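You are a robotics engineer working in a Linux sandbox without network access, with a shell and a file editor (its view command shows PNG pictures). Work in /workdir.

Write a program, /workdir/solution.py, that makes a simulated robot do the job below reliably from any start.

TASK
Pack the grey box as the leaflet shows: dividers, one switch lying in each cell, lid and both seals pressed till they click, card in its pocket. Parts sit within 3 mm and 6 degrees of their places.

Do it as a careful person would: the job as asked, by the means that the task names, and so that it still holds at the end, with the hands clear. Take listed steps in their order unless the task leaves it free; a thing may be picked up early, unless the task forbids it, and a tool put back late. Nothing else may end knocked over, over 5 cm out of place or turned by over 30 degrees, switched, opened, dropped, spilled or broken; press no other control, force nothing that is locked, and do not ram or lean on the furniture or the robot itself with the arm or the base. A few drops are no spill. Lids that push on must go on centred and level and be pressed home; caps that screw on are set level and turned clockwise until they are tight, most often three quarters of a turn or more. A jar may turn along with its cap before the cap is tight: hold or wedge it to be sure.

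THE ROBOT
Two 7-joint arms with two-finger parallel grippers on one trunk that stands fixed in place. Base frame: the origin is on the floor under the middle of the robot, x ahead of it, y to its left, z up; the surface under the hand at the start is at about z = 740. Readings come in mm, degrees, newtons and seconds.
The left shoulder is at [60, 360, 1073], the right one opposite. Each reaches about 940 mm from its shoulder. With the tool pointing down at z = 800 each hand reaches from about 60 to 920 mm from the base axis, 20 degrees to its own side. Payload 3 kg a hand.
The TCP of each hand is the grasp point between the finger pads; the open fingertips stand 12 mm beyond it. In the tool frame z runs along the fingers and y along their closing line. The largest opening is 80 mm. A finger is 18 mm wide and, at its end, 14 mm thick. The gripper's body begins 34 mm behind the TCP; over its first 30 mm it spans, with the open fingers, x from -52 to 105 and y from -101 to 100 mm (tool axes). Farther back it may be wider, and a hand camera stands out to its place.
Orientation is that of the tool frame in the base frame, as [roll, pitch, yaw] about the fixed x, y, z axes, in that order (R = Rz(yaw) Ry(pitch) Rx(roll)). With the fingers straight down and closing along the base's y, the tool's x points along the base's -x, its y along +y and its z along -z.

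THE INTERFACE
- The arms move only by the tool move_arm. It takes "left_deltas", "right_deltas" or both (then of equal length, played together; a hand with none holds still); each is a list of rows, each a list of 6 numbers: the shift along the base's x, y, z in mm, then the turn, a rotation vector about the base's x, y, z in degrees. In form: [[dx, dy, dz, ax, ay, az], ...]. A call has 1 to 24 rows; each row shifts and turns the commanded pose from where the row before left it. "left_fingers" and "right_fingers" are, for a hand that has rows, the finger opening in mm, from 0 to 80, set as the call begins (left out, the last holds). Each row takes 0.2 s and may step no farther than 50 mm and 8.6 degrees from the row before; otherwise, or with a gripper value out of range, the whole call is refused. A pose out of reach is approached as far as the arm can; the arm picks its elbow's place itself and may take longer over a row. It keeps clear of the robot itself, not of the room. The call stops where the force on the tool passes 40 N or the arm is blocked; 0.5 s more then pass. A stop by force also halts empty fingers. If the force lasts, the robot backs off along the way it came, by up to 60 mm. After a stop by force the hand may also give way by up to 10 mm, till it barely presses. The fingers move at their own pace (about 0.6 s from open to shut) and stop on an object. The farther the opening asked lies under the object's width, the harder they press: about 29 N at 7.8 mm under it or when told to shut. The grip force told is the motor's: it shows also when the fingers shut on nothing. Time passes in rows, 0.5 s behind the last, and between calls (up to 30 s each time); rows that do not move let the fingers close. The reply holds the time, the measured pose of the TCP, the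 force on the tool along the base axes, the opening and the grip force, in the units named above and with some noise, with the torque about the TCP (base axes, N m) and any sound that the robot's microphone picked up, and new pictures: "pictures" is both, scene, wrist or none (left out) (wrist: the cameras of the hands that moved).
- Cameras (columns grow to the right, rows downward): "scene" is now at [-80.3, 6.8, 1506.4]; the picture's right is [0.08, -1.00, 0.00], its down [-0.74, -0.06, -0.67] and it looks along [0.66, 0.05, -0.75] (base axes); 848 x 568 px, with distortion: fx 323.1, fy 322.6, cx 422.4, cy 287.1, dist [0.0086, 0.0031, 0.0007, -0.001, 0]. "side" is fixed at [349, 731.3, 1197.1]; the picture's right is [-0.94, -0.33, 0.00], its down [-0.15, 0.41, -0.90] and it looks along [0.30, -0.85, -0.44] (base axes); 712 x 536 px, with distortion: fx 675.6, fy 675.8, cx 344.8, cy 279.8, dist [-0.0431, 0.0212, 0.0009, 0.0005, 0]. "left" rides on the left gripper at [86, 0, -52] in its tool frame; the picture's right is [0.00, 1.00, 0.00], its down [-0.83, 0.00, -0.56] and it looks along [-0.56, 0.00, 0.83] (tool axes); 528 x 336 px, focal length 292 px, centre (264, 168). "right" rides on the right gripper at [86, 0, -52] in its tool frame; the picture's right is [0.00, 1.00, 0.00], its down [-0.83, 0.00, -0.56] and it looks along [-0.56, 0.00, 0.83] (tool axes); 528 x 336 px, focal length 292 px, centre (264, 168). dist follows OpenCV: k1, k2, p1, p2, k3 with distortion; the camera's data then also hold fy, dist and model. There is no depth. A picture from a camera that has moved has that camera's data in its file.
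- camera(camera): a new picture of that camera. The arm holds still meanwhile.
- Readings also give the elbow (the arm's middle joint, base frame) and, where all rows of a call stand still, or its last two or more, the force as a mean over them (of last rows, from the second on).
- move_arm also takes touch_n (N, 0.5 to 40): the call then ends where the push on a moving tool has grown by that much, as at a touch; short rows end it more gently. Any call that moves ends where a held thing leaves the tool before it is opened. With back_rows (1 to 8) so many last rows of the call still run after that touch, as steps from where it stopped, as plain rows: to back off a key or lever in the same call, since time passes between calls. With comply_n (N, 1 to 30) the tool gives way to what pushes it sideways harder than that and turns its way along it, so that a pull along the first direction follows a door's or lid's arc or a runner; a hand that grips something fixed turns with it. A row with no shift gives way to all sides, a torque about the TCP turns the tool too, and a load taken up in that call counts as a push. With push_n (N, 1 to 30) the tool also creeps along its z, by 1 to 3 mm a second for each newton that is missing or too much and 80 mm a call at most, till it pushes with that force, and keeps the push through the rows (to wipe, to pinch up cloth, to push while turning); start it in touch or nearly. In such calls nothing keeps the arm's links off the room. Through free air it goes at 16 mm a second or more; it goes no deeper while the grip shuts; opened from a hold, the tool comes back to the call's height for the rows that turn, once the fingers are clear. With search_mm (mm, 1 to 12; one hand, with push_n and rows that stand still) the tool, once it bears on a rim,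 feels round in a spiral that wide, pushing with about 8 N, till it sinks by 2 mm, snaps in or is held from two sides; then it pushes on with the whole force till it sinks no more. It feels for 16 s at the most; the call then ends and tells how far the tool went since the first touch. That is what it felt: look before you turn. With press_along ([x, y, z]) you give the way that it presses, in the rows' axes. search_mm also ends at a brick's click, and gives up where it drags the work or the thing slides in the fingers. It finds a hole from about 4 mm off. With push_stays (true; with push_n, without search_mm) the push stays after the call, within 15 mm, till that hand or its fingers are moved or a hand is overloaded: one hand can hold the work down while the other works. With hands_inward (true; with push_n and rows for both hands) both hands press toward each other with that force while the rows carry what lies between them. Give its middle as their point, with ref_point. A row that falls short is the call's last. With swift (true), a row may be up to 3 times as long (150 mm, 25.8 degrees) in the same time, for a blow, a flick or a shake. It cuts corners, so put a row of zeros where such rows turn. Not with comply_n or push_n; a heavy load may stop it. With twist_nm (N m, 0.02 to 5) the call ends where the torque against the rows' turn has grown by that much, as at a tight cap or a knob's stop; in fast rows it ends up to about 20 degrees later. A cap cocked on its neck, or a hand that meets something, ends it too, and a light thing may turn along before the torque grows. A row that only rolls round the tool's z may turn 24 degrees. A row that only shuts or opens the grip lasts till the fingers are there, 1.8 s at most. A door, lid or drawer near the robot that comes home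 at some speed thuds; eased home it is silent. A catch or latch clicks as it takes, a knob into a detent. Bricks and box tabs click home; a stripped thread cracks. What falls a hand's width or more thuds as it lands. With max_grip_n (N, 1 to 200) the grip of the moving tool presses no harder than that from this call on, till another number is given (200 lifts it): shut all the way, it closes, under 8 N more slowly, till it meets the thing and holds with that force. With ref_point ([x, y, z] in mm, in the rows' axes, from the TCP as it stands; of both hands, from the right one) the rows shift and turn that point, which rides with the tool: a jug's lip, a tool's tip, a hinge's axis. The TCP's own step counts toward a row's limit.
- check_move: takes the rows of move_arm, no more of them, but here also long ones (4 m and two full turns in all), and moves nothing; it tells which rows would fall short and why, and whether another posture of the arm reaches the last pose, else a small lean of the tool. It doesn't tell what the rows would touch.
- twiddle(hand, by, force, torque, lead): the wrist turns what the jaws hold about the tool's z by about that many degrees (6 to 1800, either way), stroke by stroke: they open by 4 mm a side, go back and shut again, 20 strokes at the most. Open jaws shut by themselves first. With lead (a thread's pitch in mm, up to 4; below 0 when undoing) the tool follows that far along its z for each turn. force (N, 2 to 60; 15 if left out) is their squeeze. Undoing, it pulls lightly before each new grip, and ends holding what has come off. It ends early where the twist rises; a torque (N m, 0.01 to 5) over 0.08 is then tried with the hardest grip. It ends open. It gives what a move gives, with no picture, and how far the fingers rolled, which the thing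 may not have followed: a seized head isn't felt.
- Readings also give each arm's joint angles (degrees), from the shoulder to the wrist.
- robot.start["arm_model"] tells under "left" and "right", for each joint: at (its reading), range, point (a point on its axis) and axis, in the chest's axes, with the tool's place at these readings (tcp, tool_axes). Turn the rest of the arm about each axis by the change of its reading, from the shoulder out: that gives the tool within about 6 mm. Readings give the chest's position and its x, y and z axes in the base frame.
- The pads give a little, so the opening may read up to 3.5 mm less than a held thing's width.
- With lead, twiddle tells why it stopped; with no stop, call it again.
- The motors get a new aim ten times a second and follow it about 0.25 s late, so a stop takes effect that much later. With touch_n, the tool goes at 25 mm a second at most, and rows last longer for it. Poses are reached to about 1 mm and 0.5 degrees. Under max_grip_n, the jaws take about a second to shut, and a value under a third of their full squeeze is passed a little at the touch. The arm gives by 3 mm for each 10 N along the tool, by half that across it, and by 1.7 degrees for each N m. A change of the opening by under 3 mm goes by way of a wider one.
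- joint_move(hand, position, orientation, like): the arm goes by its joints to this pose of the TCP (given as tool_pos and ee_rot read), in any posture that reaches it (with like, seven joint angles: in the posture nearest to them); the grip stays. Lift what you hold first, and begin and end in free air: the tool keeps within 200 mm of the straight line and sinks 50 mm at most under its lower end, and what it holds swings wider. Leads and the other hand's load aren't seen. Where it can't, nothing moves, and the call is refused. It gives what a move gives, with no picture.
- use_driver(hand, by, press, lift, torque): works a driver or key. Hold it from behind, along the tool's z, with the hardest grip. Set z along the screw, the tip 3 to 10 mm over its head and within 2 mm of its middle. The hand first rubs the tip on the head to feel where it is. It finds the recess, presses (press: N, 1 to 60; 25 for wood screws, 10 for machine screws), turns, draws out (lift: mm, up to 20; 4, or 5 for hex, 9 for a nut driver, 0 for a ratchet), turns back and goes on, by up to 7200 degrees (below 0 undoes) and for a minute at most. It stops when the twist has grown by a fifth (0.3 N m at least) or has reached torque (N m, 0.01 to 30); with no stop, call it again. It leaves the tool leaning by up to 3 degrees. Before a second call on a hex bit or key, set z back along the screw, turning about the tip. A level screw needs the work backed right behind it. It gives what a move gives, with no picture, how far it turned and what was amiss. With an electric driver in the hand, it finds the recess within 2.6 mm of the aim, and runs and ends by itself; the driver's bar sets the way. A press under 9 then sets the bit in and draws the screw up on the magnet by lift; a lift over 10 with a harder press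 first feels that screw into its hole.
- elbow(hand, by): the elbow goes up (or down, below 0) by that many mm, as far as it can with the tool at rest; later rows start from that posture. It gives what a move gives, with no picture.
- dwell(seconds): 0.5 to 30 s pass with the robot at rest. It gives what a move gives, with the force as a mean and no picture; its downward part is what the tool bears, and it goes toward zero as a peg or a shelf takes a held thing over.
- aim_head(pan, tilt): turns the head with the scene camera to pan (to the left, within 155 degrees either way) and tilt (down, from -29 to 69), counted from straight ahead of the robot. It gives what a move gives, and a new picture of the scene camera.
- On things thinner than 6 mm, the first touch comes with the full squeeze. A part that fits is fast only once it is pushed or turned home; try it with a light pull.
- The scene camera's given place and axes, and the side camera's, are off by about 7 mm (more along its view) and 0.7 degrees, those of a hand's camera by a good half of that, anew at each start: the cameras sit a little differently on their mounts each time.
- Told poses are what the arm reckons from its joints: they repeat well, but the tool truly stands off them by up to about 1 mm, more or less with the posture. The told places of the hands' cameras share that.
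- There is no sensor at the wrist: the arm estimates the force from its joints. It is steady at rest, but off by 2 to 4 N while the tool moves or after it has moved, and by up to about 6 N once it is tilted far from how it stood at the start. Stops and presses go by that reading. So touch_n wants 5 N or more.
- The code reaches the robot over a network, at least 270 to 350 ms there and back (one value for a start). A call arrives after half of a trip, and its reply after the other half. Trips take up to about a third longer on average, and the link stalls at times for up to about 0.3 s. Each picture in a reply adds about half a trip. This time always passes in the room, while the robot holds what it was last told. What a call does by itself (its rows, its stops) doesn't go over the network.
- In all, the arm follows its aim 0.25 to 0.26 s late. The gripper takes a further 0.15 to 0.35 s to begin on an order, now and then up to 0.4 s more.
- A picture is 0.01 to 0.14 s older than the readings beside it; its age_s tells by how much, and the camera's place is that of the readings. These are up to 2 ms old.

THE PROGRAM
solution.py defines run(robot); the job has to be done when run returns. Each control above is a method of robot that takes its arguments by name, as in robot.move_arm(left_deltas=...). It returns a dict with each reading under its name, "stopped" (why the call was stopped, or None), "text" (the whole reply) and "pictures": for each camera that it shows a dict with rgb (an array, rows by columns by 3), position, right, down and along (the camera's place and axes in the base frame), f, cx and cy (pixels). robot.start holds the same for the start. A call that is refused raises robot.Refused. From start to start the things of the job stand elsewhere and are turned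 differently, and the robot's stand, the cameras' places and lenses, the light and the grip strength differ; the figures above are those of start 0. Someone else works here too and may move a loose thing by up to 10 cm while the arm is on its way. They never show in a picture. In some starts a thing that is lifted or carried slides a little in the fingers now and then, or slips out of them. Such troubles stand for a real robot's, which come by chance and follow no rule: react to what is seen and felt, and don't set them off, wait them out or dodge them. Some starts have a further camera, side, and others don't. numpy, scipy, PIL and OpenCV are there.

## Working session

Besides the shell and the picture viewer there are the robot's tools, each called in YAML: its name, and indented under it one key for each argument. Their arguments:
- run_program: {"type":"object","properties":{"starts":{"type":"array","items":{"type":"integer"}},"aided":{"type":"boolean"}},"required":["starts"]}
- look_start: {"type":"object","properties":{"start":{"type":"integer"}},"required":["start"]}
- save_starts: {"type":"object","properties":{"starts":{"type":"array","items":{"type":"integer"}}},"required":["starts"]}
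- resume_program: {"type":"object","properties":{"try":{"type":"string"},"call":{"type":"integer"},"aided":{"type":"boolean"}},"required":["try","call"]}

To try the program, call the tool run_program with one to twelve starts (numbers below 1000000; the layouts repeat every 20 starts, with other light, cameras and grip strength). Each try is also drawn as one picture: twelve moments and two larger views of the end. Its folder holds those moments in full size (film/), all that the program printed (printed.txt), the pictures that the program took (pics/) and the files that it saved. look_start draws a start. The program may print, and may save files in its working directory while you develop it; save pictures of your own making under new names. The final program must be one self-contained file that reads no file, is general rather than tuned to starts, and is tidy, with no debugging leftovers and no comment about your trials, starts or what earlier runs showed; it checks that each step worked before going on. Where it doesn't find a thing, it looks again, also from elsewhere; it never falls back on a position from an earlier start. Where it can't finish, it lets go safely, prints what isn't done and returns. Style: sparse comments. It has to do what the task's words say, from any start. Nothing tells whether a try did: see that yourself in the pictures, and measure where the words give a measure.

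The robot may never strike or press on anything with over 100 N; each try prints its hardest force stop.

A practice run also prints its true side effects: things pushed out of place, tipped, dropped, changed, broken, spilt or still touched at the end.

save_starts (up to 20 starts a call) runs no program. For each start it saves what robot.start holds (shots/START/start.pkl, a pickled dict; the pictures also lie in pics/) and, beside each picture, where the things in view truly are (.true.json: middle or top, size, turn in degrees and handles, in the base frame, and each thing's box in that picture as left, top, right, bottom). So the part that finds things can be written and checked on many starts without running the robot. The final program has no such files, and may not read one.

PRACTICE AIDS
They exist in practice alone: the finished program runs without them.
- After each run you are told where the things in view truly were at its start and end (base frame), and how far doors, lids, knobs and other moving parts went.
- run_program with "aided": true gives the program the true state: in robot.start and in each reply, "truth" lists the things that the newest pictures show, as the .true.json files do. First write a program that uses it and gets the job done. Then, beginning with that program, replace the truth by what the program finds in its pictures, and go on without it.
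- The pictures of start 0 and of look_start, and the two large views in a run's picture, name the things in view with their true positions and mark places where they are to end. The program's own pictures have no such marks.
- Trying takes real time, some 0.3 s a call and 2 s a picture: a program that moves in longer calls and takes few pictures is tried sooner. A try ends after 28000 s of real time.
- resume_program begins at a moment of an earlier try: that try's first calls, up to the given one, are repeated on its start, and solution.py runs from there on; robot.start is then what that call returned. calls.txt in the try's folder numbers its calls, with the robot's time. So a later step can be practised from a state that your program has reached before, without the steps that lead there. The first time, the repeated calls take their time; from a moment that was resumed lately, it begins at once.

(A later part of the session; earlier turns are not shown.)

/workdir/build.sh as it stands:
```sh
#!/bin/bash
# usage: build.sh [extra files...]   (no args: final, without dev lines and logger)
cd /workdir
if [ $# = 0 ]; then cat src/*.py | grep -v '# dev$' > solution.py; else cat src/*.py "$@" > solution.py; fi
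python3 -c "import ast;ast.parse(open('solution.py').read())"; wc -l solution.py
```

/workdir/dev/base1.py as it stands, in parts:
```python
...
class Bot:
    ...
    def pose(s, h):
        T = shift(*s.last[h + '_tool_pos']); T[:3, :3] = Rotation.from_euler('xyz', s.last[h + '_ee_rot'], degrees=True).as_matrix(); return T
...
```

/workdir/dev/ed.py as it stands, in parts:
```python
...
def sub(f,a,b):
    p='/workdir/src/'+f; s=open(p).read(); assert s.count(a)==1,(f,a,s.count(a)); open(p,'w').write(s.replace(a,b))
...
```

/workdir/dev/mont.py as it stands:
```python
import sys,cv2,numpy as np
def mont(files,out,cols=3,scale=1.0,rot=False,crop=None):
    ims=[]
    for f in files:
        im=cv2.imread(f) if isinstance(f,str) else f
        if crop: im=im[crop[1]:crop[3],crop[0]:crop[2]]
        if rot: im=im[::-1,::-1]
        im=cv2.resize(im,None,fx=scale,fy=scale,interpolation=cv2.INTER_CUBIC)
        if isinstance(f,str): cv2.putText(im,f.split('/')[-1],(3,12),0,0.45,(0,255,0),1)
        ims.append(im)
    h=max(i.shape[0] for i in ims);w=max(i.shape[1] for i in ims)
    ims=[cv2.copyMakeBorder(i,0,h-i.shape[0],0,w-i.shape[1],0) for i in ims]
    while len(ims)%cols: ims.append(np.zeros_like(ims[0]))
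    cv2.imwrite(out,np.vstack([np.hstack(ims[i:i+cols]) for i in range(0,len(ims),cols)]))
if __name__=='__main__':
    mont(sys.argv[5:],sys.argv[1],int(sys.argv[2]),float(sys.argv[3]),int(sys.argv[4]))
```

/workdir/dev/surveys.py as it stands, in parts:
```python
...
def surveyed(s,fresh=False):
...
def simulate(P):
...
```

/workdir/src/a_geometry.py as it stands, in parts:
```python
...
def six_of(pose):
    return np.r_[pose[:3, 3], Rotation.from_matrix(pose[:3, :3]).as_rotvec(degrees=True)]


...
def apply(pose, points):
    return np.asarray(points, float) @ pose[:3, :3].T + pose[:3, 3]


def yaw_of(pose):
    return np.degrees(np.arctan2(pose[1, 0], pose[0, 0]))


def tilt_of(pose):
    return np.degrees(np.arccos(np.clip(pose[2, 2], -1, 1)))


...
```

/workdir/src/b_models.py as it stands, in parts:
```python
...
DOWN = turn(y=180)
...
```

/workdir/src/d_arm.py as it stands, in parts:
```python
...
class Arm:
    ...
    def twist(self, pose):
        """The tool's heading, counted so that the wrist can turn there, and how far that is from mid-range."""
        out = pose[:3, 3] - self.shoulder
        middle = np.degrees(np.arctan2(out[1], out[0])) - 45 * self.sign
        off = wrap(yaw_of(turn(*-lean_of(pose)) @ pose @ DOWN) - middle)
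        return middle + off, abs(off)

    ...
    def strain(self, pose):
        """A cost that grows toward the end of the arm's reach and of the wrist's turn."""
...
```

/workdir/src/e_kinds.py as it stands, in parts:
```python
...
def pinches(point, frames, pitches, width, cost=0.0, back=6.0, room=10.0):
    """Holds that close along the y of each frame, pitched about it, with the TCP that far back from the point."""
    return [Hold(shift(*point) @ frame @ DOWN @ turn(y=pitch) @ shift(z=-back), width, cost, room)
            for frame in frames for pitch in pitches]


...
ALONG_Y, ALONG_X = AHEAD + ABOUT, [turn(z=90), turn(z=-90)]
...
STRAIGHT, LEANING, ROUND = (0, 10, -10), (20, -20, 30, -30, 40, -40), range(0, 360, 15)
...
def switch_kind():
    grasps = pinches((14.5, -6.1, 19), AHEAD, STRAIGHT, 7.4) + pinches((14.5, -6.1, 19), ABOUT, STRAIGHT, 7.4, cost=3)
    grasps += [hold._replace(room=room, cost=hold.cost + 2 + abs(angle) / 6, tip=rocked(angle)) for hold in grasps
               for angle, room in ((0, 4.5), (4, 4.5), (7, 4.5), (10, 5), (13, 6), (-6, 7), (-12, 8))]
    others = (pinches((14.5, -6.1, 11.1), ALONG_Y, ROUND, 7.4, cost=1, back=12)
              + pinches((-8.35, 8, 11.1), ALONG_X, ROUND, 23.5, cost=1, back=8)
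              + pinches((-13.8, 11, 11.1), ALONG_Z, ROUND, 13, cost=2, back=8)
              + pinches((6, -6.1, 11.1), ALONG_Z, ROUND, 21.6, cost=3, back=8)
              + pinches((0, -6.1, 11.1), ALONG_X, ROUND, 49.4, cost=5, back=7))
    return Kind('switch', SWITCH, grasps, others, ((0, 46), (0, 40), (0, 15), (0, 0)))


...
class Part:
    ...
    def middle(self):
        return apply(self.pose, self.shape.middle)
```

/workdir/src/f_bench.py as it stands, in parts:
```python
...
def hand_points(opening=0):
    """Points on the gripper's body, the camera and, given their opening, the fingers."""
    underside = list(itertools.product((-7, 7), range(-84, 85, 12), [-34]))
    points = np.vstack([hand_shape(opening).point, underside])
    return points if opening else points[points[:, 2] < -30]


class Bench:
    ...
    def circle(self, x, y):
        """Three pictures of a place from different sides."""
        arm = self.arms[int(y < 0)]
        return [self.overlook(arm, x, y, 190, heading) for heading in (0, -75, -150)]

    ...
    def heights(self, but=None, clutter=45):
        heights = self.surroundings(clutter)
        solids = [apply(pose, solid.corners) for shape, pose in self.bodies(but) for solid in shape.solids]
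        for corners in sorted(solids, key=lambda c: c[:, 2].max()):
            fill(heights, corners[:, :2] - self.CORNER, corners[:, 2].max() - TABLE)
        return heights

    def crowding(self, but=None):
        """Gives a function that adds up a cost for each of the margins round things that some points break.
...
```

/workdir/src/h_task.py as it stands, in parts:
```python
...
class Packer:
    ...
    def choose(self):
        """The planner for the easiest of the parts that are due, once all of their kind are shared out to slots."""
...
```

```bash
cd /workdir && cat src/f_bench.py src/g_plan.py
```

```text
# ---------------------------------------------------------------- what lies where

MARGINS = {0: 40, 1: 6, 2: 4, 4: 3, 8: 1}
TOUCHING = sum(MARGINS.values())


@cache
def hand_points(opening=0):
    """Points on the gripper's body, the camera and, given their opening, the fingers."""
    underside = list(itertools.product((-7, 7), range(-84, 85, 12), [-34]))
    points = np.vstack([hand_shape(opening).point, underside])
    return points if opening else points[points[:, 2] < -30]


class Bench:
    """The box, the parts and the free table, as the hands' cameras have seen them."""

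    CORNER, SIZE = np.array([100, -620]), np.array([1000, 1240])
    UNSEEN, HIDDEN, TAKEN, FREE = range(4)

    def __init__(self, arms):
        self.arms, self.parts = arms, []
        self.box, self.shell, self.rack = None, BOX, None
        self.ground = np.float32(np.dstack(np.meshgrid(*map(np.arange, self.SIZE))) + self.CORNER)
        self.sights = np.zeros(self.ground.shape[:2], np.uint8)

    def loose(self, kind):
        return [part for part in self.parts if part.kind is kind and not part.slot]

    def bodies(self, but=None):
        known = [(part.shape, self.box @ part.place if part.slot else part.pose) for part in self.parts
                 if part is not but and not (part.slot and part.kind is BOX_LID)]
        if self.box is not None and but is not self.shell:
            known.append((self.shell, self.box))
        return known + [(RACK, self.rack)] * (self.rack is not None)

    def over_box(self, part):
        return bool(np.all(abs(apply(inv(self.box), part.middle)[:2]) < (105, 70)))

    def other(self, arm):
        return self.arms[arm is self.arms[0]]

    def route(self, arm, goal, height=90):
        """The lowest way to the goal on which the hand and its load keep well above everything."""
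        crowding, points = self.crowding(arm.load), hand_points(80)
        if arm.load:
            points = np.vstack([hand_points(arm.load.width), apply(inv(arm.load.grasp), arm.load.kind.footprint)])
        for level in np.arange(height, max(320, height + 1), 25):
            way = arm.way(goal, level)
            if all(crowding(apply(raised(pose, -10), points)) < 1 for pose in arm.path(*way[:2], 20)):
                break
        return way

    def park(self, arm):
        place = upright(360, 480 * arm.sign, TABLE + 270)
        if norm(step_between(arm.aim, place)) > 5:
            arm.go(*arm.way(place, 260))

    def use(self, arm):
        self.park(self.other(arm))

    def overlook(self, arm, x, y, height=300, heading=0.0):
        """A picture from above that has the given point of the table near its middle."""
        self.use(arm)
        pose = shift(x, y, TABLE + height - 52) @ turn(z=heading * arm.sign) @ shift(86 - 0.55 * height) @ DOWN
        crowding = self.crowding(arm.load)
        for _ in range(40):
            if arm.strain(pose) + crowding(apply(pose, hand_points(80))) < 8:
                break
            out = (pose[:3, 3] - arm.shoulder)[:2]
            pose = shift(*unit(out) * 15 * np.sign(400 - norm(out))) @ pose
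        return arm.look(*self.route(arm, pose, height - 52), fingers=None if arm.load else 80)

    def circle(self, x, y):
        """Three pictures of a place from different sides."""
        arm = self.arms[int(y < 0)]
        return [self.overlook(arm, x, y, 190, heading) for heading in (0, -75, -150)]

    def spot(self, view, shape, near, radius, blinds):
        """The fits of all upright things of this shape that the view shows, best first."""
        found = []
        spread = (shape.radius / 20 + 1,) * 2 + (shape.radius / 25, 0.5, 0.5, 4)
        for score, pose in search(view, shape, np.eye(4), near, radius, blinds):
            if score > 0.35:
                ways = (pose, pose @ turn(z=180)) if shape is self.shell else (pose,)
                fit = max((Fit([view], shape, way, spread, blinds) for way in ways), key=lambda f: f.evidence)
                found.append((fit.support + score / 2, fit))
        return [fit for merit, fit in sorted(found, key=lambda entry: -entry[0]) if merit > 1.08]

    def find_box(self, arm):
        for x, y in ((610, -50), (520, -50), (720, -50), (600, 150), (600, -250)):
            view = self.overlook(arm, x, y, 380)
            fits = self.spot(view, self.shell, (x, y), 300, [(arm.load.shape, arm.load.pose)] if arm.load else [])
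            if fits:
                self.box = shift(*view.onto(fits[0].pose[:3, 3], TABLE)) @ turn(z=yaw_of(fits[0].pose))
                return
        raise Trouble('the box was not found')

    def calibrate(self, arm):
        self.use(arm)
        views, fits = [], []
        for heading, height in ((0, 120), (-75, 140), (-150, 130), (-110, 120), (-35, 140), (40, 130)):
            pose = upright(*self.box[:2, 3], TABLE + height, heading * arm.sign)
            while arm.strain(pose) > 9 and pose[0, 3] > 400:
                pose = shift(-10, 5 * arm.sign) @ pose
            views.append(arm.look(*arm.way(pose, 120), fingers=80))
            rough = Fit(views[-1:], BOX, self.box, (9, 9, 7, 0.4, 0.4, 1.5))
            fits.append(Fit(views[-1:], BOX, rough.pose, (3, 3, 3, 0.5, 0.5, 0.5)))
            note('calib', fits[-1].support, six_of(fits[-1].pose), fit=fits[-1])  # dev
            if fits[-1].support < 0.65:
                views, fits = [], []
                self.find_box(arm)
            if len(fits) == 3:
                self.box = calibrate(arm, views, fits)
                note('mount', six_of(inv(MOUNT) @ arm.mount), six_of(self.box))  # dev
                return views
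        raise Trouble('the box could not be measured')

    def survey(self):
        self.find_box(self.arms[1])
        views = []
        for arm in self.arms[::-1]:
            views += self.calibrate(arm)
            x, y = self.box[:2, 3] + (0, 20 + 160 * arm.sign)
            views += [self.overlook(arm, x + ahead, y) for ahead in (110, -30, -170)]
        self.find_rack(views)
        for view in views:
            for kind in (BOX_LID, DOOR_SWITCH, PUSH_SEAL):
                self.discover(view, kind)
        for view in views:
            self.chart(view)

    def discover(self, view, kind):
        """Adds the upright parts of this kind that the view shows and that are not yet known."""
        for fit in self.spot(view, kind.shape, *view.field, self.bodies()):
            part = Part(kind, fit.pose)
            if all(norm(part.middle - other.middle) > kind.shape.radius for other in self.loose(kind)):
                note('found', kind.name, fit.support, six_of(fit.pose), fit=fit)  # dev
                self.parts.append(part)

    def find_rack(self, views):
        """The dividers stand in a row behind the card."""
        fits = []
        for view in views:
            for near in view.blobs('pink', TABLE + 30):
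                for _, pose in search(view, CARD, shift(z=3), near, 25)[:1]:
                    fits += [Fit([view], FULL_RACK, raised(pose, -3) @ turn(z=yaw), (4, 4, 1, 0.5, 0.5, 4), self.bodies())
                             for yaw in (0, 180)]
        best = max(fits, key=lambda fit: fit.evidence, default=None)
        note('rack', [(round(f.support, 2), f.count) for f in fits])  # dev
        if best and best.support > 0.6:
            self.rack = shift(*best.pose[:2, 3], TABLE) @ turn(z=yaw_of(best.pose))
            kinds = {kind.shape: kind for kind in (KANBAN, SHORT_DIVIDER, LONG_DIVIDER)}
            self.parts += [Part(kinds[shape], self.rack @ shift(0, behind, 3)) for shape, behind in RACK_ROWS]

    def seek(self, kind, near):
        """Finds one more part of this kind. Looks near the given point first and then all over the table."""
        count = len(self.loose(kind))
        places = self.box[:2, 3] + np.array(list(itertools.product((-160, 20), (-300, -100, 100, 300))))
        for place in [near, *places[np.argsort(norm(places - near))]]:
            views = self.circle(*place)
            if norm(place - self.box[:2, 3]) < 130 and not self.track_box(views):
                self.find_box(views[0].arm)
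                self.track_box(views)
            if kind.racked and self.rack is None:
                self.find_rack(views)
            merit, fit = locate(views, kind.shape, place, 110 + kind.shape.radius, self.bodies(), self.cluttered)
            if merit > 0.85 and len(self.loose(kind)) == count:
                note('located', kind.name, merit, six_of(fit.pose), fit=fit)  # dev
                self.parts.append(Part(kind, kind.tidied(fit.pose, self.box)))
            for view in views:
                if len(self.loose(kind)) == count:
                    self.discover(view, kind)
            for part in self.loose(kind)[count:]:
                around = norm(self.ground - part.middle[:2]) < kind.shape.radius + 30
                self.sights[around & (self.sights == self.TAKEN)] = self.UNSEEN
                for view in views:
                    self.chart(view)
                return part
        raise Trouble(f'a {kind.name} is missing')

    def chart(self, view):
        """Notes where the view shows bare table, the yellow tape included."""
        pixels = view.project(np.insert(self.ground, 2, TABLE, axis=2))
        shown = ~view.covered([view.fingers])
        shown, known, blue, yellow = (sample(np.uint8(mask & shown), pixels, how=cv2.INTER_NEAREST) for mask in (
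            shown, view.covered(self.bodies()), view.paints['blue'] > 0.5, view.paints['yellow'] > 0.5))
        tape = yellow & ~known & cv2.morphologyEx(blue | known, cv2.MORPH_CLOSE, np.ones((25, 25)))
        free = cv2.morphologyEx(blue | tape, cv2.MORPH_CLOSE, np.ones((9, 9)))
        sights = np.select([free > 0, known > 0, shown > 0], [self.FREE, self.HIDDEN, self.TAKEN], self.UNSEEN)
        self.sights = np.maximum(self.sights, np.uint8(sights))

    def cells(self, points):
        column, row = np.moveaxis(np.int32(np.clip(points[..., :2] - self.CORNER + 0.5, 0, self.SIZE - 1)), -1, 0)
        return row, column

    def patches(self, *sights):
        """Where the table looks so, leaving out specks."""
        return cv2.morphologyEx(np.uint8(np.isin(self.sights, sights)), cv2.MORPH_OPEN, np.ones((13, 13))) > 0

    def cluttered(self, points):
        return self.patches(self.TAKEN)[self.cells(points)]

    def surroundings(self, clutter):
        """The heights of all that is not known or free: a sloping leaflet at the back, clutter, and a kerb in front."""
        free = self.patches(self.FREE)
        if not free.any():
            return np.zeros_like(self.sights)
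        x, middle = self.ground[..., 0], abs(self.ground[:, 0, 1] - self.box[1, 3]) < 150
        edge, foot = np.median(x[0, free[middle].argmax(1)]), np.max(x * free, axis=1)
        foot = np.maximum(foot, np.median(foot[middle]) - 50)[:, None]
        things = np.where(x < edge + 10, 3, clutter) * (self.patches(self.UNSEEN, self.TAKEN) & (x < foot - 2))
        return np.uint8(np.maximum(np.clip(1.75 * (x - foot), 0, 255), things))

    def heights(self, but=None, clutter=45):
        heights = self.surroundings(clutter)
        solids = [apply(pose, solid.corners) for shape, pose in self.bodies(but) for solid in shape.solids]
        for corners in sorted(solids, key=lambda c: c[:, 2].max()):
            fill(heights, corners[:, :2] - self.CORNER, corners[:, 2].max() - TABLE)
        return heights

    def crowding(self, but=None):
        """Gives a function that adds up a cost for each of the margins round things that some points break.

        Clutter of unknown height is kept away from, but counts as touched only low down.
        """
        likely, sure = self.heights(but), self.heights(but, clutter=10)
        layers = np.dstack([cv2.dilate(likely, cv2.getStructuringElement(cv2.MORPH_ELLIPSE, (2 * margin + 1,) * 2))
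                            if margin else sure for margin in MARGINS])

        def cost(points):
            depths = np.max(layers[self.cells(points)] + (TABLE - points[:, 2:]), axis=0)
            return ramp(depths, -1.5, 0) @ list(MARGINS.values()) + max(depths[0], 0)

        return cost

    def clearings(self, part):
        """Points near the box where there may be room to set the part down."""
        room = cv2.distanceTransform(np.uint8(self.heights(part) == 0), cv2.DIST_L2, 5)
        points = self.ground[::25, ::25][room[::25, ::25] > part.kind.footprint[:, 1].max() + 18]
        return points[np.argsort(norm(points - self.box[:2, 3] + (80, 0)))[:80]]

    def track(self, views, part):
        """Measures a part anew; tells whether it is still about where it was. A packed part may be hidden."""
        pose = self.box @ part.place if part.slot else part.pose
        fit = Fit(views, part.shape, pose, (4, 4, 0.6, 0.3, 0.3, 3), self.bodies(part))
        note('track', part.kind.name, fit.support, fit.count, fit.x, fit=fit)  # dev
        part.pose = fit.pose if fit.support > 0.62 else pose
        return fit.support > 0.62 or bool(part.slot) and fit.count < 40

    def track_box(self, views):
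        fit = Fit(views, self.shell, self.box, (3, 3, 1, 0.15, 0.15, 1.5), self.bodies(self.shell))
        note('box', fit.support, fit.count, fit.x, fit=fit)  # dev
        if fit.support > 0.55:
            self.box = levelled(fit.pose, (0, 0, 40))
        return fit.support > 0.55


# ---------------------------------------------------------------- choosing a hand, a hold and a way

# goal is where the part is brought: a place in the box, or else a pose. hold is the other hand's in a handover.
Move = namedtuple('Move', 'cost how goal hold', defaults=[None])
Plan = namedtuple('Plan', 'cost arm hold move', defaults=[None])
AWKWARD, DETOUR, HANDOVER, SHUFFLE = 12, 2, 15, 45


def cheapest(options):
    return sorted((option for option in options if option.cost < np.inf), key=lambda option: option.cost)


def gap_between(first, second):
    """How near two hands come to each other as they reach for the same part and leave it."""
    gaps = []
    for a, b in ((first, second), (second, first)):
        swept = np.vstack([hand_points(b.width + b.room) - (0, 0, back) for back in (0, 15, 45)])
        gaps.append(hand_shape(a.width).clearance(apply(inv(a.grasp) @ b.grasp, swept)).min())
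    return min(gaps)


class Planner:
    """Weighs the ways to bring a part to a slot: straight, by way of the table, or by way of the other hand."""

    def __init__(self, bench, part, slot, crowding):
        self.bench, self.part, self.kind, self.slot, self.crowding = bench, part, part.kind, slot, crowding
        self.known_stops = {}

    def effort(self, arm, tool, opening=0):
        cost = arm.strain(tool) + (180 - tilt_of(tool)) / 12
        crowding = self.crowding(apply(tool, hand_points(opening))) if cost < np.inf else 0
        return cost + crowding if crowding < TOUCHING + 3 else np.inf

    def taking(self, arm, hold, pose):
        return hold.cost + self.effort(arm, pose @ hold.tip @ hold.grasp, hold.width + hold.room)

    def takings(self, holds):
        return cheapest(Plan(self.taking(arm, hold, self.part.pose) + 2 * self.part.tried.count(id(hold)), arm, hold)
                        for hold in holds for arm in self.bench.arms)

    def packings(self, arm, hold):
        return cheapest(Move(self.effort(arm, self.bench.box @ place @ hold.grasp), 'pack', place)
                        for place in self.slot.places)

    @cached_property
    def stopovers(self):
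        """Upright poses on the table, each with the cost of packing the part from there."""
        lasts = [plan for arm in self.bench.arms for plan in cheapest(
            Plan(move.cost + hold.cost, arm, hold, move) for hold in self.kind.grasps for move in self.packings(arm, hold))[:2]]
        stops = []
        for (x, y), yaw in itertools.product(self.bench.clearings(self.part), range(0, 360, 30)):
            pose = shift(x, y, TABLE) @ turn(z=yaw + yaw_of(self.bench.box))
            cost = min((last.move.cost + self.taking(last.arm, last.hold, pose) for last in lasts), default=np.inf)
            cost += self.crowding(apply(raised(pose, 2), self.kind.footprint)) + norm((x, y) - self.part.middle[:2]) / 300
            stops.append(Move(cost + DETOUR, 'set down', pose))
        return [stop for stop in cheapest(stops) if stop.cost < 40]

    def stops(self, arm, hold):
        key = arm, hold.grasp.tobytes()
        if key not in self.known_stops:
            best = []
            for stop in self.stopovers if self.kind.stands and tilt_of(hold.grasp) > 128 else ():
                if best and stop.cost + 1 > best[0].cost:
                    break
                effort = self.effort(arm, stop.goal @ hold.grasp, hold.width + 10)
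                best = cheapest(best + [stop._replace(cost=stop.cost + effort)])[:1]
            self.known_stops[key] = best
        return self.known_stops[key]

    def meeting(self, arm, hold, second):
        """The cost and the pose at which both hands reach the part, each from its own side."""
        mine, theirs = hold.grasp[:3, 2], second.grasp[:3, 2]
        way = np.eye(4)
        way[:3, :3] = Rotation.align_vectors([(0, 0, -1), (0, -arm.sign, 0)], [
            unit(mine + theirs - 0.1 * hold.grasp[:3, 0]), unit(mine - theirs)])[0].as_matrix()
        poses = [shift(x, 0, TABLE + 160) @ turn(z=yaw) @ way @ shift(*-self.part.shape.middle)
                 for x in (500, 580) for yaw in (0, 20, -20, 40, -40, 60, -60)]
        costs = [self.effort(arm, pose @ hold.grasp) + self.effort(self.bench.other(arm), pose @ second.grasp) for pose in poses]
        return min(costs), poses[np.argmin(costs)]

    def handovers(self, arm, hold):
        taker, moves = self.bench.other(arm), []
        for second in self.kind.holds:
            if tilt_of(second.grasp) < 128 or second.room < 10 or hold.grasp[:3, 2] @ second.grasp[:3, 2] > 0.3:
                continue
            gap = gap_between(hold, second)
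            if gap > 3:
                cost, pose = self.meeting(arm, hold, second)
                cost += HANDOVER + second.cost + 10 * ramp(gap, 12, 3)
                ends = self.packings(taker, second) if self.kind.fits(second.grasp) else self.stops(taker, second)
                moves += [Move(cost + end.cost, 'hand over', pose, second) for end in ends[:1]]
        return moves

    def shuffles(self, arm, hold):
        """Ways to lay the part, tilted as it is, where there is more room."""
        part = self.part
        centred = shift(*-part.middle[:2], -apply(part.pose, part.shape.corners)[:, 2].min()) @ part.pose
        poses = [shift(x, y, TABLE) @ turn(z=yaw) @ centred for x, y in self.bench.clearings(part) for yaw in range(0, 360, 45)]
        return [Move(SHUFFLE + self.effort(arm, raised(pose, 4) @ hold.grasp, 80)
                     + 2 * self.crowding(apply(raised(pose, 2), part.shape.point)), 'set down', pose) for pose in poses]

    def moves(self, arm, hold, may_pack):
        """What a hand can do with the part in this hold, cheapest first."""
        moves = self.packings(arm, hold) if may_pack and self.kind.fits(hold.grasp) else []
        yield from (move for move in moves if move.cost < AWKWARD)
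        moves = [move for move in moves if move.cost >= AWKWARD] + self.stops(arm, hold) + self.shuffles(arm, hold)
        yield from cheapest(moves + (self.handovers(arm, hold) if may_pack else []))[:12]

    @cached_property
    def direct(self):
        return cheapest(plan._replace(cost=plan.cost + move.cost, move=move) for plan in self.takings(self.kind.grasps)
                        for move in self.packings(plan.arm, plan.hold)[:1])

    def plans(self):
        """Ways to take the part, cheapest first, each with the move that would follow."""
        yield from (plan for plan in self.direct[:6] if plan.cost < AWKWARD)
        plans = [plan for plan in self.direct if plan.cost >= AWKWARD]
        for rank, plan in enumerate(self.takings(self.kind.holds)[:40]):
            moves = (self.stops(plan.arm, plan.hold) + (self.shuffles(plan.arm, plan.hold) if rank < 2 else [])
                     + (self.handovers(plan.arm, plan.hold) if rank < 12 and tilt_of(self.part.pose) > 20 else []))
            plans += [plan._replace(cost=plan.cost + move.cost, move=move) for move in cheapest(moves)[:1]]
        yield from cheapest(plans)[:20]
```

```bash
cd /workdir && cat src/h_task.py; cat dev/logger.py dev/surveys.py
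```

```text
# ---------------------------------------------------------------- the job

class Packer:
    def __init__(self, robot):
        self.arms = [Arm(robot, 'left'), Arm(robot, 'right')]
        self.bench = Bench(self.arms)
        self.part = self.slot = None
        self.audited = False

    def todo(self):
        return [slot for slot in LEAFLET if not any(part.slot is slot for part in self.bench.parts)]

    def work(self):
        self.bench.survey()
        tries, trouble = Counter(), Trouble('a part does not stay in its place')
        while self.todo():
            kind = self.todo()[0].kind
            tries[len(self.todo())] += 1
            if max(tries.values()) > 24:
                raise trouble
            if not self.bench.loose(kind):
                self.bench.seek(kind, self.bench.box[:2, 3])
            try:
                if self.part:
                    self.recover()
                elif kind is BOX_LID and not self.audited:
                    self.audit()
                else:
                    self.advance()
            except Trouble as latest:
                trouble = latest
                note('TROUBLE', trouble)  # dev

    def choose(self):
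        """The planner for the easiest of the parts that are due, once all of their kind are shared out to slots."""
        bench, due = self.bench, self.todo()[0]
        parts = bench.loose(due.kind)
        crowdings = [bench.crowding(part) for part in parts]
        planners = np.array([[Planner(bench, part, slot, crowding) for part, crowding in zip(parts, crowdings)]
                             for slot in self.todo()[:len(parts)] if slot.kind is due.kind])
        costs = np.array([[min([plan.cost for plan in p.direct] + [AWKWARD + 5]) for p in row] for row in planners])
        pairs = [pair for pair in zip(*linear_sum_assignment(costs)) if planners[pair].slot.step == due.step]
        strays = [planner for planner in planners[0] if bench.over_box(planner.part)]
        return strays[0] if strays else planners[min(pairs, key=lambda pair: costs[pair])]

    def advance(self):
        """Packs one part of the leaflet's present step, or brings it into a better place."""
        planner = self.choose()
        part, self.part, self.slot, self.audited = planner.part, planner.part, planner.slot, False
        for plan in planner.plans():
            note('PLAN', part.kind.name, plan.move.how, plan.cost, plan.arm.side, six_of(part.pose)[[0, 1, 5]], six_of(plan.move.goal)[[0, 1, 5]], 'hold', plan.hold.width, yaw_of(plan.hold.grasp @ DOWN).round(), norm(lean_of(part.pose @ plan.hold.grasp)).round())  # dev
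            self.bench.use(plan.arm)
            start, end = part.pose @ plan.hold.grasp, self.goal_of(plan.move) @ plan.hold.grasp
            if plan.arm.reaches(start @ shift(z=-70), start, raised(start, 60), raised(end, 60), end):
                self.pick(plan.arm, part, plan.hold)
                self.bring(part)
                self.part = None
                return
        raise Trouble(f'a {part.kind.name} is out of reach')

    def goal_of(self, move):
        return self.bench.box @ move.goal if move.how == 'pack' else move.goal

    def bring(self, part, may_pack=True):
        """Goes on with a held part, as it now sits in the fingers, until the hands are empty."""
        for _ in range(6):
            arm = next((arm for arm in self.arms if arm.load), None)
            if not arm:
                return
            self.bench.use(arm)
            planner = Planner(self.bench, part, self.slot, self.bench.crowding(part))
            move = next((move for move in planner.moves(arm, Hold(part.grasp, part.width), may_pack)
                         if arm.reaches(*arm.way(self.goal_of(move) @ part.grasp, 90))), None)
            if not move:
                break
            note('MOVE', move.how, move.cost, arm.side, six_of(move.goal))  # dev
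            {'pack': self.pack, 'set down': self.set_down, 'hand over': self.hand_over}[move.how](arm, part, move)
        raise Trouble(f'no way was found for a {part.kind.name}')

    def recover(self):
        self.bring(self.part, may_pack=False)
        part, self.part = self.part, None
        self.find_again(part)

    def find_again(self, part):
        self.bench.parts.remove(part)
        found = self.bench.seek(part.kind, part.middle[:2])
        found.tried, found.corrections = part.tried, part.corrections
        self.admit(found)

    def admit(self, part):
        """Counts a part as packed if it lies well within the tolerance of a free place."""
        part.slot = None
        for slot in self.todo():
            for place in slot.places if slot.kind is part.kind and not part.kind.presses else ():
                off = step_between(*(pose @ shift(*part.shape.middle) for pose in (self.bench.box @ place, part.pose)))
                if norm(off) < 15: note('ADMIT', part.kind.name, six_of(inv(self.bench.box @ place) @ part.pose))  # dev
                if max(norm(off[:3] / (3, 3, 4)), norm(off[3:] / 6)) < min(0.75 + 0.1 * part.corrections, 1):
                    part.slot, part.place = slot, place
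                    return
        part.corrections += self.bench.over_box(part)

    def audit(self):
        """A last look at the switches before the lid hides them."""
        bench = self.bench
        views = bench.circle(*bench.box[:2, 3])
        if not bench.track_box(views):
            bench.find_box(views[0].arm)
            return
        self.audited = True
        for part in [part for part in bench.parts if part.slot and part.kind is DOOR_SWITCH]:
            if bench.track(views, part):
                self.admit(part)
            else:
                self.find_again(part)

    def pick(self, arm, part, hold):
        bench = self.bench
        lookout = part.pose @ hold.grasp @ shift(z=-70)
        if hold.width <= 3:
            lookout = min((upright(*part.middle + (0, 0, 85), arm.twist(lookout)[0] + aside) for aside in (70, -70)), key=arm.strain)
        view = arm.look(*bench.route(arm, raised(lookout, max(0, TABLE + 90 - lookout[2, 3]))), fingers=80)
        if bench.over_box(part):
            bench.track_box([view])
        if not bench.track([view], part):
            raise Trouble(f'a {part.kind.name} is not where it was')
        bench.chart(view)
        part.tried.append(id(hold))
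        self.seize(arm, part, hold)
        part.tried.clear()
        arm.go(raised(arm.aim, 40 if bench.over_box(part) else 20), pace=7)

    def seize(self, arm, part, hold):
        tool = part.pose @ hold.tip @ hold.grasp
        arm.go(tool @ shift(z=-70), tool @ shift(z=-45), fingers=hold.width + hold.room, rest=2)
        if not (arm.feel(tool @ shift(z=-15)) or arm.feel(tool)) or norm(step_between(tool, arm.pose)[:3]) < 2.5:
            if part.kind.racked and hold.width > 3:
                arm.feel(tool @ shift(z=6), force=5, pace=2)
            opening = arm.grip(0)
            note('   grip', opening, arm.force)  # dev
            if max(hold.width - 2.5, hold.width / 4) < opening < hold.width + 1.5:
                part.grasp, part.width, arm.load = inv(part.pose @ hold.tip) @ arm.pose, hold.width, part
                return
            arm.grip(max(opening + 4, hold.width + hold.room))
        arm.go(arm.aim @ shift(z=-70), pace=20)
        raise Trouble(f'the fingers missed a {part.kind.name}')

    def measure(self, view, part):
        """Finds how a part sits in the fingers, between which it may have slid or swung."""
        def fitted(pitch, spread):
            pads = view.tool @ shift(z=6)
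            return Fit([view], part.shape, pads @ turn(y=pitch) @ shift(z=-6) @ inv(part.grasp), spread, frame=pads)

        fit = fitted(0, (1, 0.5, 0.3, 0.3, 1, 0.3))
        note('held', part.kind.name, fit.support, fit.count, fit.x, view.opening, fit=fit)  # dev
        if part.width > 3:
            spread = (0.5 if part.kind is PUSH_SEAL else 2, 0.5, 3, 0.3, 8, 0.3)
            wide = max((fitted(pitch, spread) for pitch in (0, 15, -15, 30, -30)), key=lambda f: f.evidence)
            note('  wide', wide.support, wide.count, six_of(inv(fit.pose) @ wide.pose))  # dev
            if wide.support > fit.support + 0.15 and wide.evidence > fit.evidence:
                fit = wide
        part.pose, part.grasp = fit.pose, inv(fit.pose) @ view.tool

    def carry(self, arm, part, pose):
        view = arm.look(*self.bench.route(arm, pose @ part.grasp), pace=30)
        self.measure(view, part)
        return view

    def lower(self, arm, part, goal, stages):
        for aside, height in stages:
            if arm.feel(raised(goal @ shift(x=aside) @ part.grasp, height)):
                break

    def set_down(self, arm, part, move):
        self.carry(arm, part, raised(move.goal, 55))
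        self.lower(arm, part, move.goal, ((0, 25), (0, 10), (0, -1.5)))
        if part.kind.racked and tilt_of(move.goal) < 1:
            arm.press(12)
        arm.release()
        arm.go(arm.aim @ shift(z=-45), pace=15)

    def hand_over(self, arm, part, move):
        self.carry(arm, part, move.goal)
        taker = self.bench.other(arm)
        taker.go(*taker.way(part.pose @ move.hold.grasp @ shift(z=-150), 200))
        self.seize(taker, part, move.hold)
        arm.release()
        arm.go(arm.aim @ shift(z=-150), pace=25)

    def insert(self, arm, part, goal):
        """Lowers a part into its seat; tells whether it got there."""
        def gap():
            return (arm.pose - goal @ part.grasp)[2, 3]

        self.lower(arm, part, goal, part.kind.stages)
        note('   gap', gap())  # dev
        if part.kind in (SHORT_DIVIDER, LONG_DIVIDER) and gap() < 14:
            arm.press(12)
        if part.kind in (BOX_LID, KANBAN) and 2 < gap() < 14:
            arm.press(7)
        if gap() < (7 if part.kind is PUSH_SEAL else 3):
            return True
        arm.go(raised(arm.aim, part.kind.stages[0][1] - gap()), pace=8)
        return False

    def snap(self, arm, part, goal):
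        """Presses on a part with the shut fingers until it clicks. The lid's catch also clicks if it springs back."""
        top = goal[:3, 3] + (0, 0, part.shape.corners[:, 2].max())
        tool = shift(*top - arm.aim[:3, 3]) @ arm.aim @ shift(z=-12)
        arm.go(raised(tool, 10), fingers=0, rest=3)
        arm.clicked = False
        level = arm.press(7, 2)
        for force in part.kind.presses:
            sunk = level - arm.press(force)
            home = arm.clicked and (sunk > 0.7 or part.kind is PUSH_SEAL)
            if home:
                break
        arm.press(4)
        arm.go(raised(arm.aim, 35), pace=15)
        if not home:
            raise Trouble(f'a {part.kind.name} did not click')

    def pack(self, arm, part, move):
        bench, kind, place = self.bench, part.kind, move.goal
        seat = place @ shift(y=-0.2) @ rocked(6) if kind is DOOR_SWITCH else place
        for offset in ((0, 0), (0, 0), (0.9, 0.4), (-0.9, -0.4), (0.9, -0.4), (-0.9, 0.4)):
            view = self.carry(arm, part, shift(-110 * (kind is BOX_LID), 0, kind.stages[0][1]) @ bench.box @ seat)
            if not bench.track_box([view]):
                bench.find_box(arm)
                return
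            if not kind.fits(part.grasp):
                return
            if kind is BOX_LID:
                arm.go(raised(bench.box @ seat @ part.grasp, kind.stages[0][1]), pace=30)
            if self.insert(arm, part, bench.box @ seat @ shift(*offset)):
                break
        else:
            raise Trouble(f'a {kind.name} does not go in')
        arm.release(3.2 if kind is DOOR_SWITCH else 8)
        arm.go(arm.aim @ shift(z=-16), pace=8)
        if kind.presses:
            self.snap(arm, part, bench.box @ place)
        part.slot, part.place = self.slot, place
        if kind is BOX_LID:
            bench.shell = CLOSED_BOX
        arm.go(raised(arm.aim, 30), pace=15)
        view = arm.look(raised(bench.box @ place @ part.grasp, 90), fingers=80, rest=3)
        bench.track_box([view])
        note('DONE', kind.name)  # dev
        if not kind.presses:
            if not bench.track([view], part):
                part.slot = None
                raise Trouble(f'a {kind.name} did not stay in its place')
            self.admit(part)

    def finish(self):
        with suppress(Trouble):
            self.bring(self.part, may_pack=False)
        for arm in self.arms:
            with suppress(Trouble):
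                if arm.load:
                    arm.feel(raised(arm.aim, arm.table - arm.aim[2, 3]))
                    arm.release()
                self.bench.park(arm)


def run(robot):
    packer = Packer(robot)
    try:
        packer.work()
    except (Trouble, robot.Refused) as trouble:
        steps = dict.fromkeys(slot.step for slot in packer.todo())
        print(f'Stopped: {trouble}. Not done: {", ".join(steps)}.')
    packer.finish()


# ---- development only
import pickle, time, traceback
np.set_printoptions(precision=2, suppress=True, linewidth=220)
LOG = []; FITS = []; NOTES = []
def note(*a, fit=None):
    NOTES.append(f'{len(LOG) - 1} ' + ' '.join(f'{x:.2f}' if isinstance(x, (float, np.floating)) else str(x) for x in a))
    if fit is not None:
        name = [k for k, v in globals().items() if v is fit.shape]
        for view, _ in fit.sights: FITS.append((view.call, name[0] if name else None, fit.pose, view.arm.mount, NOTES[-1]))
_vinit = View.__init__
def _vi(self, arm, picture):
    _vinit(self, arm, picture); self.call = len(LOG) - 1
View.__init__ = _vi
STATES = {}; _P = []
_pinit = Packer.__init__
def _pi(self, robot): _pinit(self, robot); _P.append(self)
Packer.__init__ = _pi
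def _name(x): return [k for k, v in globals().items() if v is x and k.isupper()][0]
def _index(L, x): return next((i for i, y in enumerate(L) if y is x), None)
def _snapshot():
    if _P:
        P = _P[0]; b = P.bench
        STATES[len(LOG) - 1] = dict(box=b.box, rack=b.rack, arms=[(a.mount, a.table, a.aim) for a in P.arms], loads=[_index(b.parts, a.load) for a in P.arms], shell=_name(b.shell), part=_index(b.parts, P.part), slot=_index(LEAFLET, P.slot),
            parts=[(_name(p.kind), _index(LEAFLET, p.slot), {k: v for k, v in vars(p).items() if k not in ('kind', 'shape', 'slot', 'tried')}) for p in b.parts])
class Logged:
    def __init__(self, robot):
        self._r = robot; self.start = robot.start; self.Refused = robot.Refused
        self._keep('start', {}, robot.start)
    def _keep(self, name, kw, out):
        o = dict(out)
        o['pictures'] = {k: {**v, 'rgb': cv2.imencode('.png', v['rgb'])[1]} for k, v in (out.get('pictures') or {}).items()}
        LOG.append((name, kw, o))
        extra = {k: v for k, v in out.items() if (k not in self.start or k == 'heard') and k != 'truth' and 'mean force' not in k and 'joints allow' not in k and 'stopped in' not in k and 'so far' not in k}
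        if name != 'check_move' and (extra or out.get('stopped')): note('   !!', (out.get('stopped') or '').replace('the force on the tool changed by as much as was asked; the commanded pose now lies on the row\'s line, as far along as the tool got', 'touch'), extra or '')
    def __getattr__(self, name):
        def call(**kw):
            _snapshot()
            out = getattr(self._r, name)(**kw); self._keep(name, kw, out); return out
        return call
class _Enough(BaseException): pass
_run = _full_run = run
def run(robot):
    t = time.process_time()
    try:
        _run(Logged(robot))
    except _Enough:
        pass
    except Exception:
        print(traceback.format_exc()[-700:])
    finally:
        _snapshot(); pickle.dump((STATES, _P and cv2.imencode('.png', _P[0].bench.sights)[1]), open('states.pkl', 'wb'))
        pickle.dump((LOG, FITS), open('log.pkl', 'wb')); open('notes.txt', 'w').write('\n'.join(NOTES) + '\n')
        print('; '.join(n[:60] for n in NOTES if 'TROUBLE' in n).replace('TROUBLE ', '')[:500])
        print('cpu %.0f s, calls %d' % (time.process_time() - t, len(LOG)))
# cache survey states of all layouts -> /tmp/sv/N.pkl
from off import *
import os
RUNS={0:'022_start0',**{i:f'023_start{i}' for i in range(1,9)},**{i:f'026_start{i}' for i in (9,13,15,16)},**{i:f'030_start{i}' for i in (10,11,12,14,17,18,19)}}
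def surveyed(s,fresh=False):
    import off
    f=f'/tmp/sv/{s}.pkl'; os.makedirs('/tmp/sv',exist_ok=True); P=Packer(Replay(RUNS[s])); b=P.bench
    kinds=[SHORT_DIVIDER,LONG_DIVIDER,DOOR_SWITCH,BOX_LID,PUSH_SEAL,KANBAN]
    if fresh or not os.path.exists(f):
        n=off.note; off.note=lambda *a,**k:None; b.survey(); off.note=n
        pickle.dump((b.box,b.rack,b.sights,[(kinds.index(p.kind),p.pose) for p in b.parts],[(a.mount,a.table) for a in P.arms]),open(f,'wb'))
    b.box,b.rack,b.sights,parts,arms=pickle.load(open(f,'rb')); b.parts=[Part(kinds[k],p) for k,p in parts]
    for a,t in zip(P.arms,arms): a.mount,a.table=t
    return P
def simulate(P):
    b=P.bench; out=[]
    for _ in range(30):
        if not P.todo(): break
        pl=P.choose(); q=next(pl.plans(),None); p=pl.part
        if q is None: out.append(f'STUCK {p.kind.name} {six_of(p.pose)[[0,1,5]]}'); break
        out.append(f'{p.kind.name[:2]}{q.arm.side[0].upper()}{"*" if q.move.how!="pack" else ""}{q.cost:.0f}')
        if q.move.how=='pack':
            p.slot,p.place=pl.slot,q.move.goal
            if p.kind is BOX_LID: b.shell=CLOSED_BOX
        else: p.pose=q.move.goal
    return ' '.join(out)
if __name__=='__main__':
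    for s in map(int,sys.argv[1:]): print(s,simulate(surveyed(s)),flush=True)
```

```bash
cd /workdir && ./build.sh dev/logger.py && cat dev/off.py dev/ed.py && ls /tmp/sv runs | tr '\n' ' '; nproc
```

```text
1552 solution.py
import sys,glob,pickle,json,time; sys.path.insert(0,'/workdir/dev')
for f in sorted(glob.glob('/workdir/src/*.py')): exec(compile(open(f).read(),f,'exec'))
from mont import mont
np.set_printoptions(precision=2,suppress=True,linewidth=200)
def truth(s): return json.load(open(f'/workdir/shots/{s%20}/pics/000_scene.true.json'))['things']
def tpose(s,name):
    return [shift(*t['centre'][:2],t['foot_top_z'][0])@turn(z=t['yaw'])@shift(0,6*('grey' in name)) for t in truth(s) if name in t['name']]
class R: pass
def loadrun(d):
    LOG,FITS=pickle.load(open(f'/workdir/runs/{d}/log.pkl','rb'))
    r=R(); r.start=LOG[0][2]; arms={s:Arm(r,s) for s in('left','right')}; views={}
    class Lazy(dict):
        def __missing__(self,i):
            o=LOG[i][2]; s=[k for k in o['pictures'] if k in arms][0]; p=o['pictures'][s]; arms[s].read(o)
            rgb=cv2.imdecode(p['rgb'],1); v=View(arms[s],{**p,'rgb':rgb}); v.rgb=rgb; v.call=i; self[i]=v; return v
    idx=[i for i,(n,k,o) in enumerate(LOG) if i and o['pictures']]
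    return LOG,FITS,arms,Lazy(),idx
def draw(v,objs,k=1,crop=None,txt=''):
    im=cv2.resize(v.rgb[:,:,::-1],None,fx=k,fy=k,interpolation=cv2.INTER_CUBIC)
    for sh,T in objs:
        idx=sh.edges_from(apply(inv(T),v.eye));P=apply(T,sh.point[idx])
        for u in (v.project(P)+.5)*k-.5:
            if abs(u).max()<5000: cv2.circle(im,(int(round(u[0]*4)),int(round(u[1]*4))),2,(0,255,0),-1,cv2.LINE_AA,2)
    if crop: im=im[crop[1]*k:crop[3]*k,crop[0]*k:crop[2]*k].copy()
    cv2.putText(im,f'{v.call} {txt}',(3,12),0,0.45,(255,0,255),1)
    return im
def note(*a,fit=None): print(*[f'{x:.2f}' if isinstance(x,float) else x for x in a])
class End(BaseException): pass
class Replay:
    class Refused(Exception): pass
    def __init__(s,d,upto=10**9):
        s.LOG=pickle.load(open(f'/workdir/runs/{d}/log.pkl','rb'))[0]; s.i=0; s.upto=min(upto,len(s.LOG)-1); s.start=s.dec(0); global RP; RP=s; s.views={}
    def dec(s,i):
        o=dict(s.LOG[i][2]); o['pictures']={k:{**p,'rgb':cv2.imdecode(p['rgb'],1)} for k,p in o['pictures'].items()}; return o
    def __getattr__(s,name):
        def call(**kw):
            if s.i<s.upto and name=='check_move' and s.LOG[s.i+1][0]!=name: return {}
            s.i+=1
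            while s.i<=s.upto and s.LOG[s.i][0]=='check_move'!=name: s.i+=1
            if s.i>s.upto or s.LOG[s.i][0]!=name: raise End()
            return s.dec(s.i)
        return call
RP=None
_vinit=View.__init__
def _vi(self,arm,picture):
    _vinit(self,arm,picture); self.rgb=picture['rgb']
    if RP: self.call=RP.i; RP.views[RP.i]=self
View.__init__=_vi
def replay(d,upto=10**9,quiet=True):
    global note
    n=note
    if quiet: note=lambda *a,**k:None
    r=Replay(d,upto); P=Packer(r)
    try: P.work()
    except End: pass
    except Exception as e: print('replay ended',repr(e))
    note=n
    return P,r.views
def state(d,call=None):
    S,free=pickle.load(open(f'/workdir/runs/{d}/states.pkl','rb'))
    if call is None: call=min(k for k in S if len(S[k].get('loose',S[k].get('parts'))))
    exec(open('/workdir/dev/restore.py').read(),globals())
    return restore(Packer(Replay(d)),d,call)
def hmap(b):
    h=b.heights(); return cv2.applyColorMap(np.uint8(np.clip(h.T[::-1,::-1]*3.,0,255)),cv2.COLORMAP_JET)
import re
def sub(f,a,b):
    p='/workdir/src/'+f; s=open(p).read(); assert s.count(a)==1,(f,a,s.count(a)); open(p,'w').write(s.replace(a,b))
def redef(f,name,text):
    """replace a def/class (any indent) by text"""
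    p='/workdir/src/'+f; L=open(p).read().split('\n')
    I=[i for i,l in enumerate(L) if re.match(r'\s*(def|class) '+name+r'\b',l)]; assert len(I)==1,(name,I)
    i=I[0]; ind=len(L[i])-len(L[i].lstrip()); j=i+1
    while j<len(L) and (not L[j].strip() or len(L[j])-len(L[j].lstrip())>ind): j+=1
    while not L[j-1].strip(): j-=1
    new=text.strip('\n').split('\n') if text.strip() else []
    if not new:
        while not L[i-1].strip(): i-=1
    open(p,'w').write('\n'.join(L[:i]+new+L[j:]))
/tmp/sv: 0.pkl 1.pkl 10.pkl 11.pkl 12.pkl 13.pkl 14.pkl 15.pkl 16.pkl 17.pkl 18.pkl 19.pkl 2.pkl 3.pkl 4.pkl 5.pkl 6.pkl 7.pkl 8.pkl 9.pkl  runs: 002_start4 003_start14 004_start14 005_start14 006_start9 007_start0 007_start9 008_start8 009_start8 010_start8 011_start8 012_start8 013_start8 014_start8 015_start8 016_start8 017_start8 018_start8 019_start8 020_start8 021_start8 022_start0 022_start4 022_start8 023_start1 023_start2 023_start3 023_start4 023_start5 023_start6 023_start7 023_start8 024_start2 025_start2 026_start13 026_start15 026_start16 026_start9 027_start13 028_start0 029_start0 030_start10 030_start11 030_start12 030_start14 030_start17 030_start18 030_start19 2
```

```bash
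cd /workdir/dev && cat > t15.py <<'E'
from surveys import *
P=surveyed(15); b=P.bench
print(simulate(P))
pl=P.choose(); p=pl.part
print(six_of(p.pose))
rows=[]
for h in p.kind.holds:
    tool=p.pose@h.tip@h.grasp
    if tilt_of(tool)<100: continue
    a=P.arms[0]
    st=a.strain(tool)
    if st<np.inf: rows.append((h.width,round(180-tilt_of(tool)),round(yaw_of(tool@DOWN)),round(st,1),round(pl.crowding(apply(tool,hand_points(h.width+h.room))),1)))
for r in rows: print(r)
H=b.heights(p)
im=cv2.applyColorMap(np.uint8(np.clip(H.astype(int)*3,0,255)),cv2.COLORMAP_JET)
cv2.circle(im,tuple(np.int32(p.middle[:2]-b.CORNER).tolist()),20,(255,255,255),1)
cv2.imwrite('../pics/a.png',cv2.resize(im[::-1],None,fx=.6,fy=.6))
E
python3 t15.py
```

```text
shR2 shR3 loR2 swL2 swL3 STUCK switch [886.2  221.66 -24.51]
[886.2  221.66 740.02   0.14   0.08 -24.51]
```

```bash
cd /workdir/dev && cat >> t15.py <<'E'
print(len(p.kind.holds),len(p.kind.grasps))
for h in p.kind.holds[len(p.kind.grasps):]:
    tool=p.pose@h.tip@h.grasp
    if tilt_of(tool)>120: print(h.width,tool[:3,2],P.arms[0].twist(tool),P.arms[0].strain(tool))
E
python3 t15.py | tail -50
```

```text
shR2 shR3 loR2 swL2 swL3 STUCK switch [886.2  221.66 -24.51]
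[886.2  221.66 740.02   0.14   0.08 -24.51]
228 48
7.4 [-0.  0. -1.] (np.float64(-24.510911807717825), np.float64(30.64896497391186)) inf
7.4 [-0.24  0.11 -0.97] (np.float64(-24.494497430307305), np.float64(30.71700379315527)) inf
7.4 [-0.46  0.21 -0.87] (np.float64(-24.47749990220204), np.float64(30.78164118228969)) inf
7.4 [-0.64  0.3  -0.71] (np.float64(-24.459254651033035), np.float64(30.840397838915067)) inf
7.4 [ 0.23 -0.1  -0.97] (np.float64(-24.527322280765418), np.float64(30.580422011636443)) inf
7.4 [-0.  0. -1.] (np.float64(-204.51091180771783), np.float64(149.35103502608814)) inf
7.4 [ 0.23 -0.1  -0.97] (np.float64(-204.52732228076545), np.float64(149.41957798836359)) inf
7.4 [-0.64  0.3  -0.71] (np.float64(-204.45925465103298), np.float64(149.15960216108488)) inf
7.4 [-0.46  0.21 -0.87] (np.float64(-204.47749990220206), np.float64(149.21835881771034)) inf
7.4 [-0.24  0.11 -0.97] (np.float64(-204.49449743030732), np.float64(149.28299620684476)) inf
23.5 [-0.  0. -1.] (np.float64(65.4890881922822), np.float64(119.31708271166497)) inf
23.5 [-0.11 -0.23 -0.97] (np.float64(65.50271637216998), np.float64(119.1934398872935)) inf
23.5 [-0.21 -0.45 -0.87] (np.float64(65.51682119017833), np.float64(119.07969876506172)) inf
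23.5 [-0.29 -0.64 -0.71] (np.float64(65.53195287259256), np.float64(118.98507198187906)) inf
23.5 [-0.36 -0.79 -0.5 ] (np.float64(65.54882439224683), np.float64(118.91768300702552)) inf
23.5 [-0.  0. -1.] (np.float64(-114.51091180771783), np.float64(60.68291728833506)) inf
23.5 [-0.36 -0.79 -0.5 ] (np.float64(-114.45117560775316), np.float64(61.08231699297447)) inf
23.5 [-0.29 -0.64 -0.71] (np.float64(-114.46804712740744), np.float64(61.01492801812094)) inf
23.5 [-0.21 -0.45 -0.87] (np.float64(-114.48317880982168), np.float64(60.92030123493829)) inf
23.5 [-0.11 -0.23 -0.97] (np.float64(-114.49728362783002), np.float64(60.80656011270651)) inf
49.4 [-0.  0. -1.] (np.float64(65.4890881922822), np.float64(120.40182247756115)) inf
49.4 [-0.11 -0.23 -0.97] (np.float64(65.50271637216998), np.float64(120.29533882265588)) inf
49.4 [-0.21 -0.45 -0.87] (np.float64(65.51682119017832), np.float64(120.19755225604041)) inf
49.4 [-0.29 -0.64 -0.71] (np.float64(65.53195287259257), np.float64(120.11660263560765)) inf
49.4 [-0.36 -0.79 -0.5 ] (np.float64(65.54882439224687), np.float64(120.0597014644851)) inf
49.4 [ 0.29  0.65 -0.71] (np.float64(65.44618486276067), np.float64(120.68726347199265)) inf
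49.4 [ 0.21  0.46 -0.86] (np.float64(65.46133902115113), np.float64(120.6062370682414)) inf
49.4 [ 0.11  0.24 -0.97] (np.float64(65.47545610803144), np.float64(120.50834972728194)) inf
49.4 [-0.  0. -1.] (np.float64(-114.51091180771783), np.float64(59.598177522438874)) inf
49.4 [ 0.11  0.24 -0.97] (np.float64(-114.52454389196859), np.float64(59.49165027271809)) inf
49.4 [ 0.21  0.46 -0.86] (np.float64(-114.53866097884884), np.float64(59.39376293175857)) inf
49.4 [ 0.29  0.65 -0.71] (np.float64(-114.5538151372393), np.float64(59.31273652800732)) inf
49.4 [-0.36 -0.79 -0.5 ] (np.float64(-114.45117560775316), np.float64(59.94029853551493)) inf
49.4 [-0.29 -0.64 -0.71] (np.float64(-114.46804712740744), np.float64(59.883397364392366)) inf
49.4 [-0.21 -0.45 -0.87] (np.float64(-114.48317880982168), np.float64(59.80244774395959)) inf
49.4 [-0.11 -0.23 -0.97] (np.float64(-114.49728362783002), np.float64(59.70466117734412)) inf
```

```bash
cd /workdir/dev && python3 - <<'E'
from ed import *
sub('e_kinds.py',"""    others = (pinches((14.5, -6.1, 11.1), ALONG_Y, ROUND, 7.4, cost=1, back=12)
""","""    others = (pinches((14.5, -6.1, 19), ALONG_Y, LEANING, 7.4, cost=1, back=4)
              + pinches((14.5, -6.1, 11.1), ALONG_Y, ROUND, 7.4, cost=1, back=12)
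""")
E
python3 surveys.py 15
```

```text
15 shR2 shR3 loR2 swL2 swL3 swL*19 swL10 swL2 swL2 swL3 liL2 seR2 seR3 caR2
```

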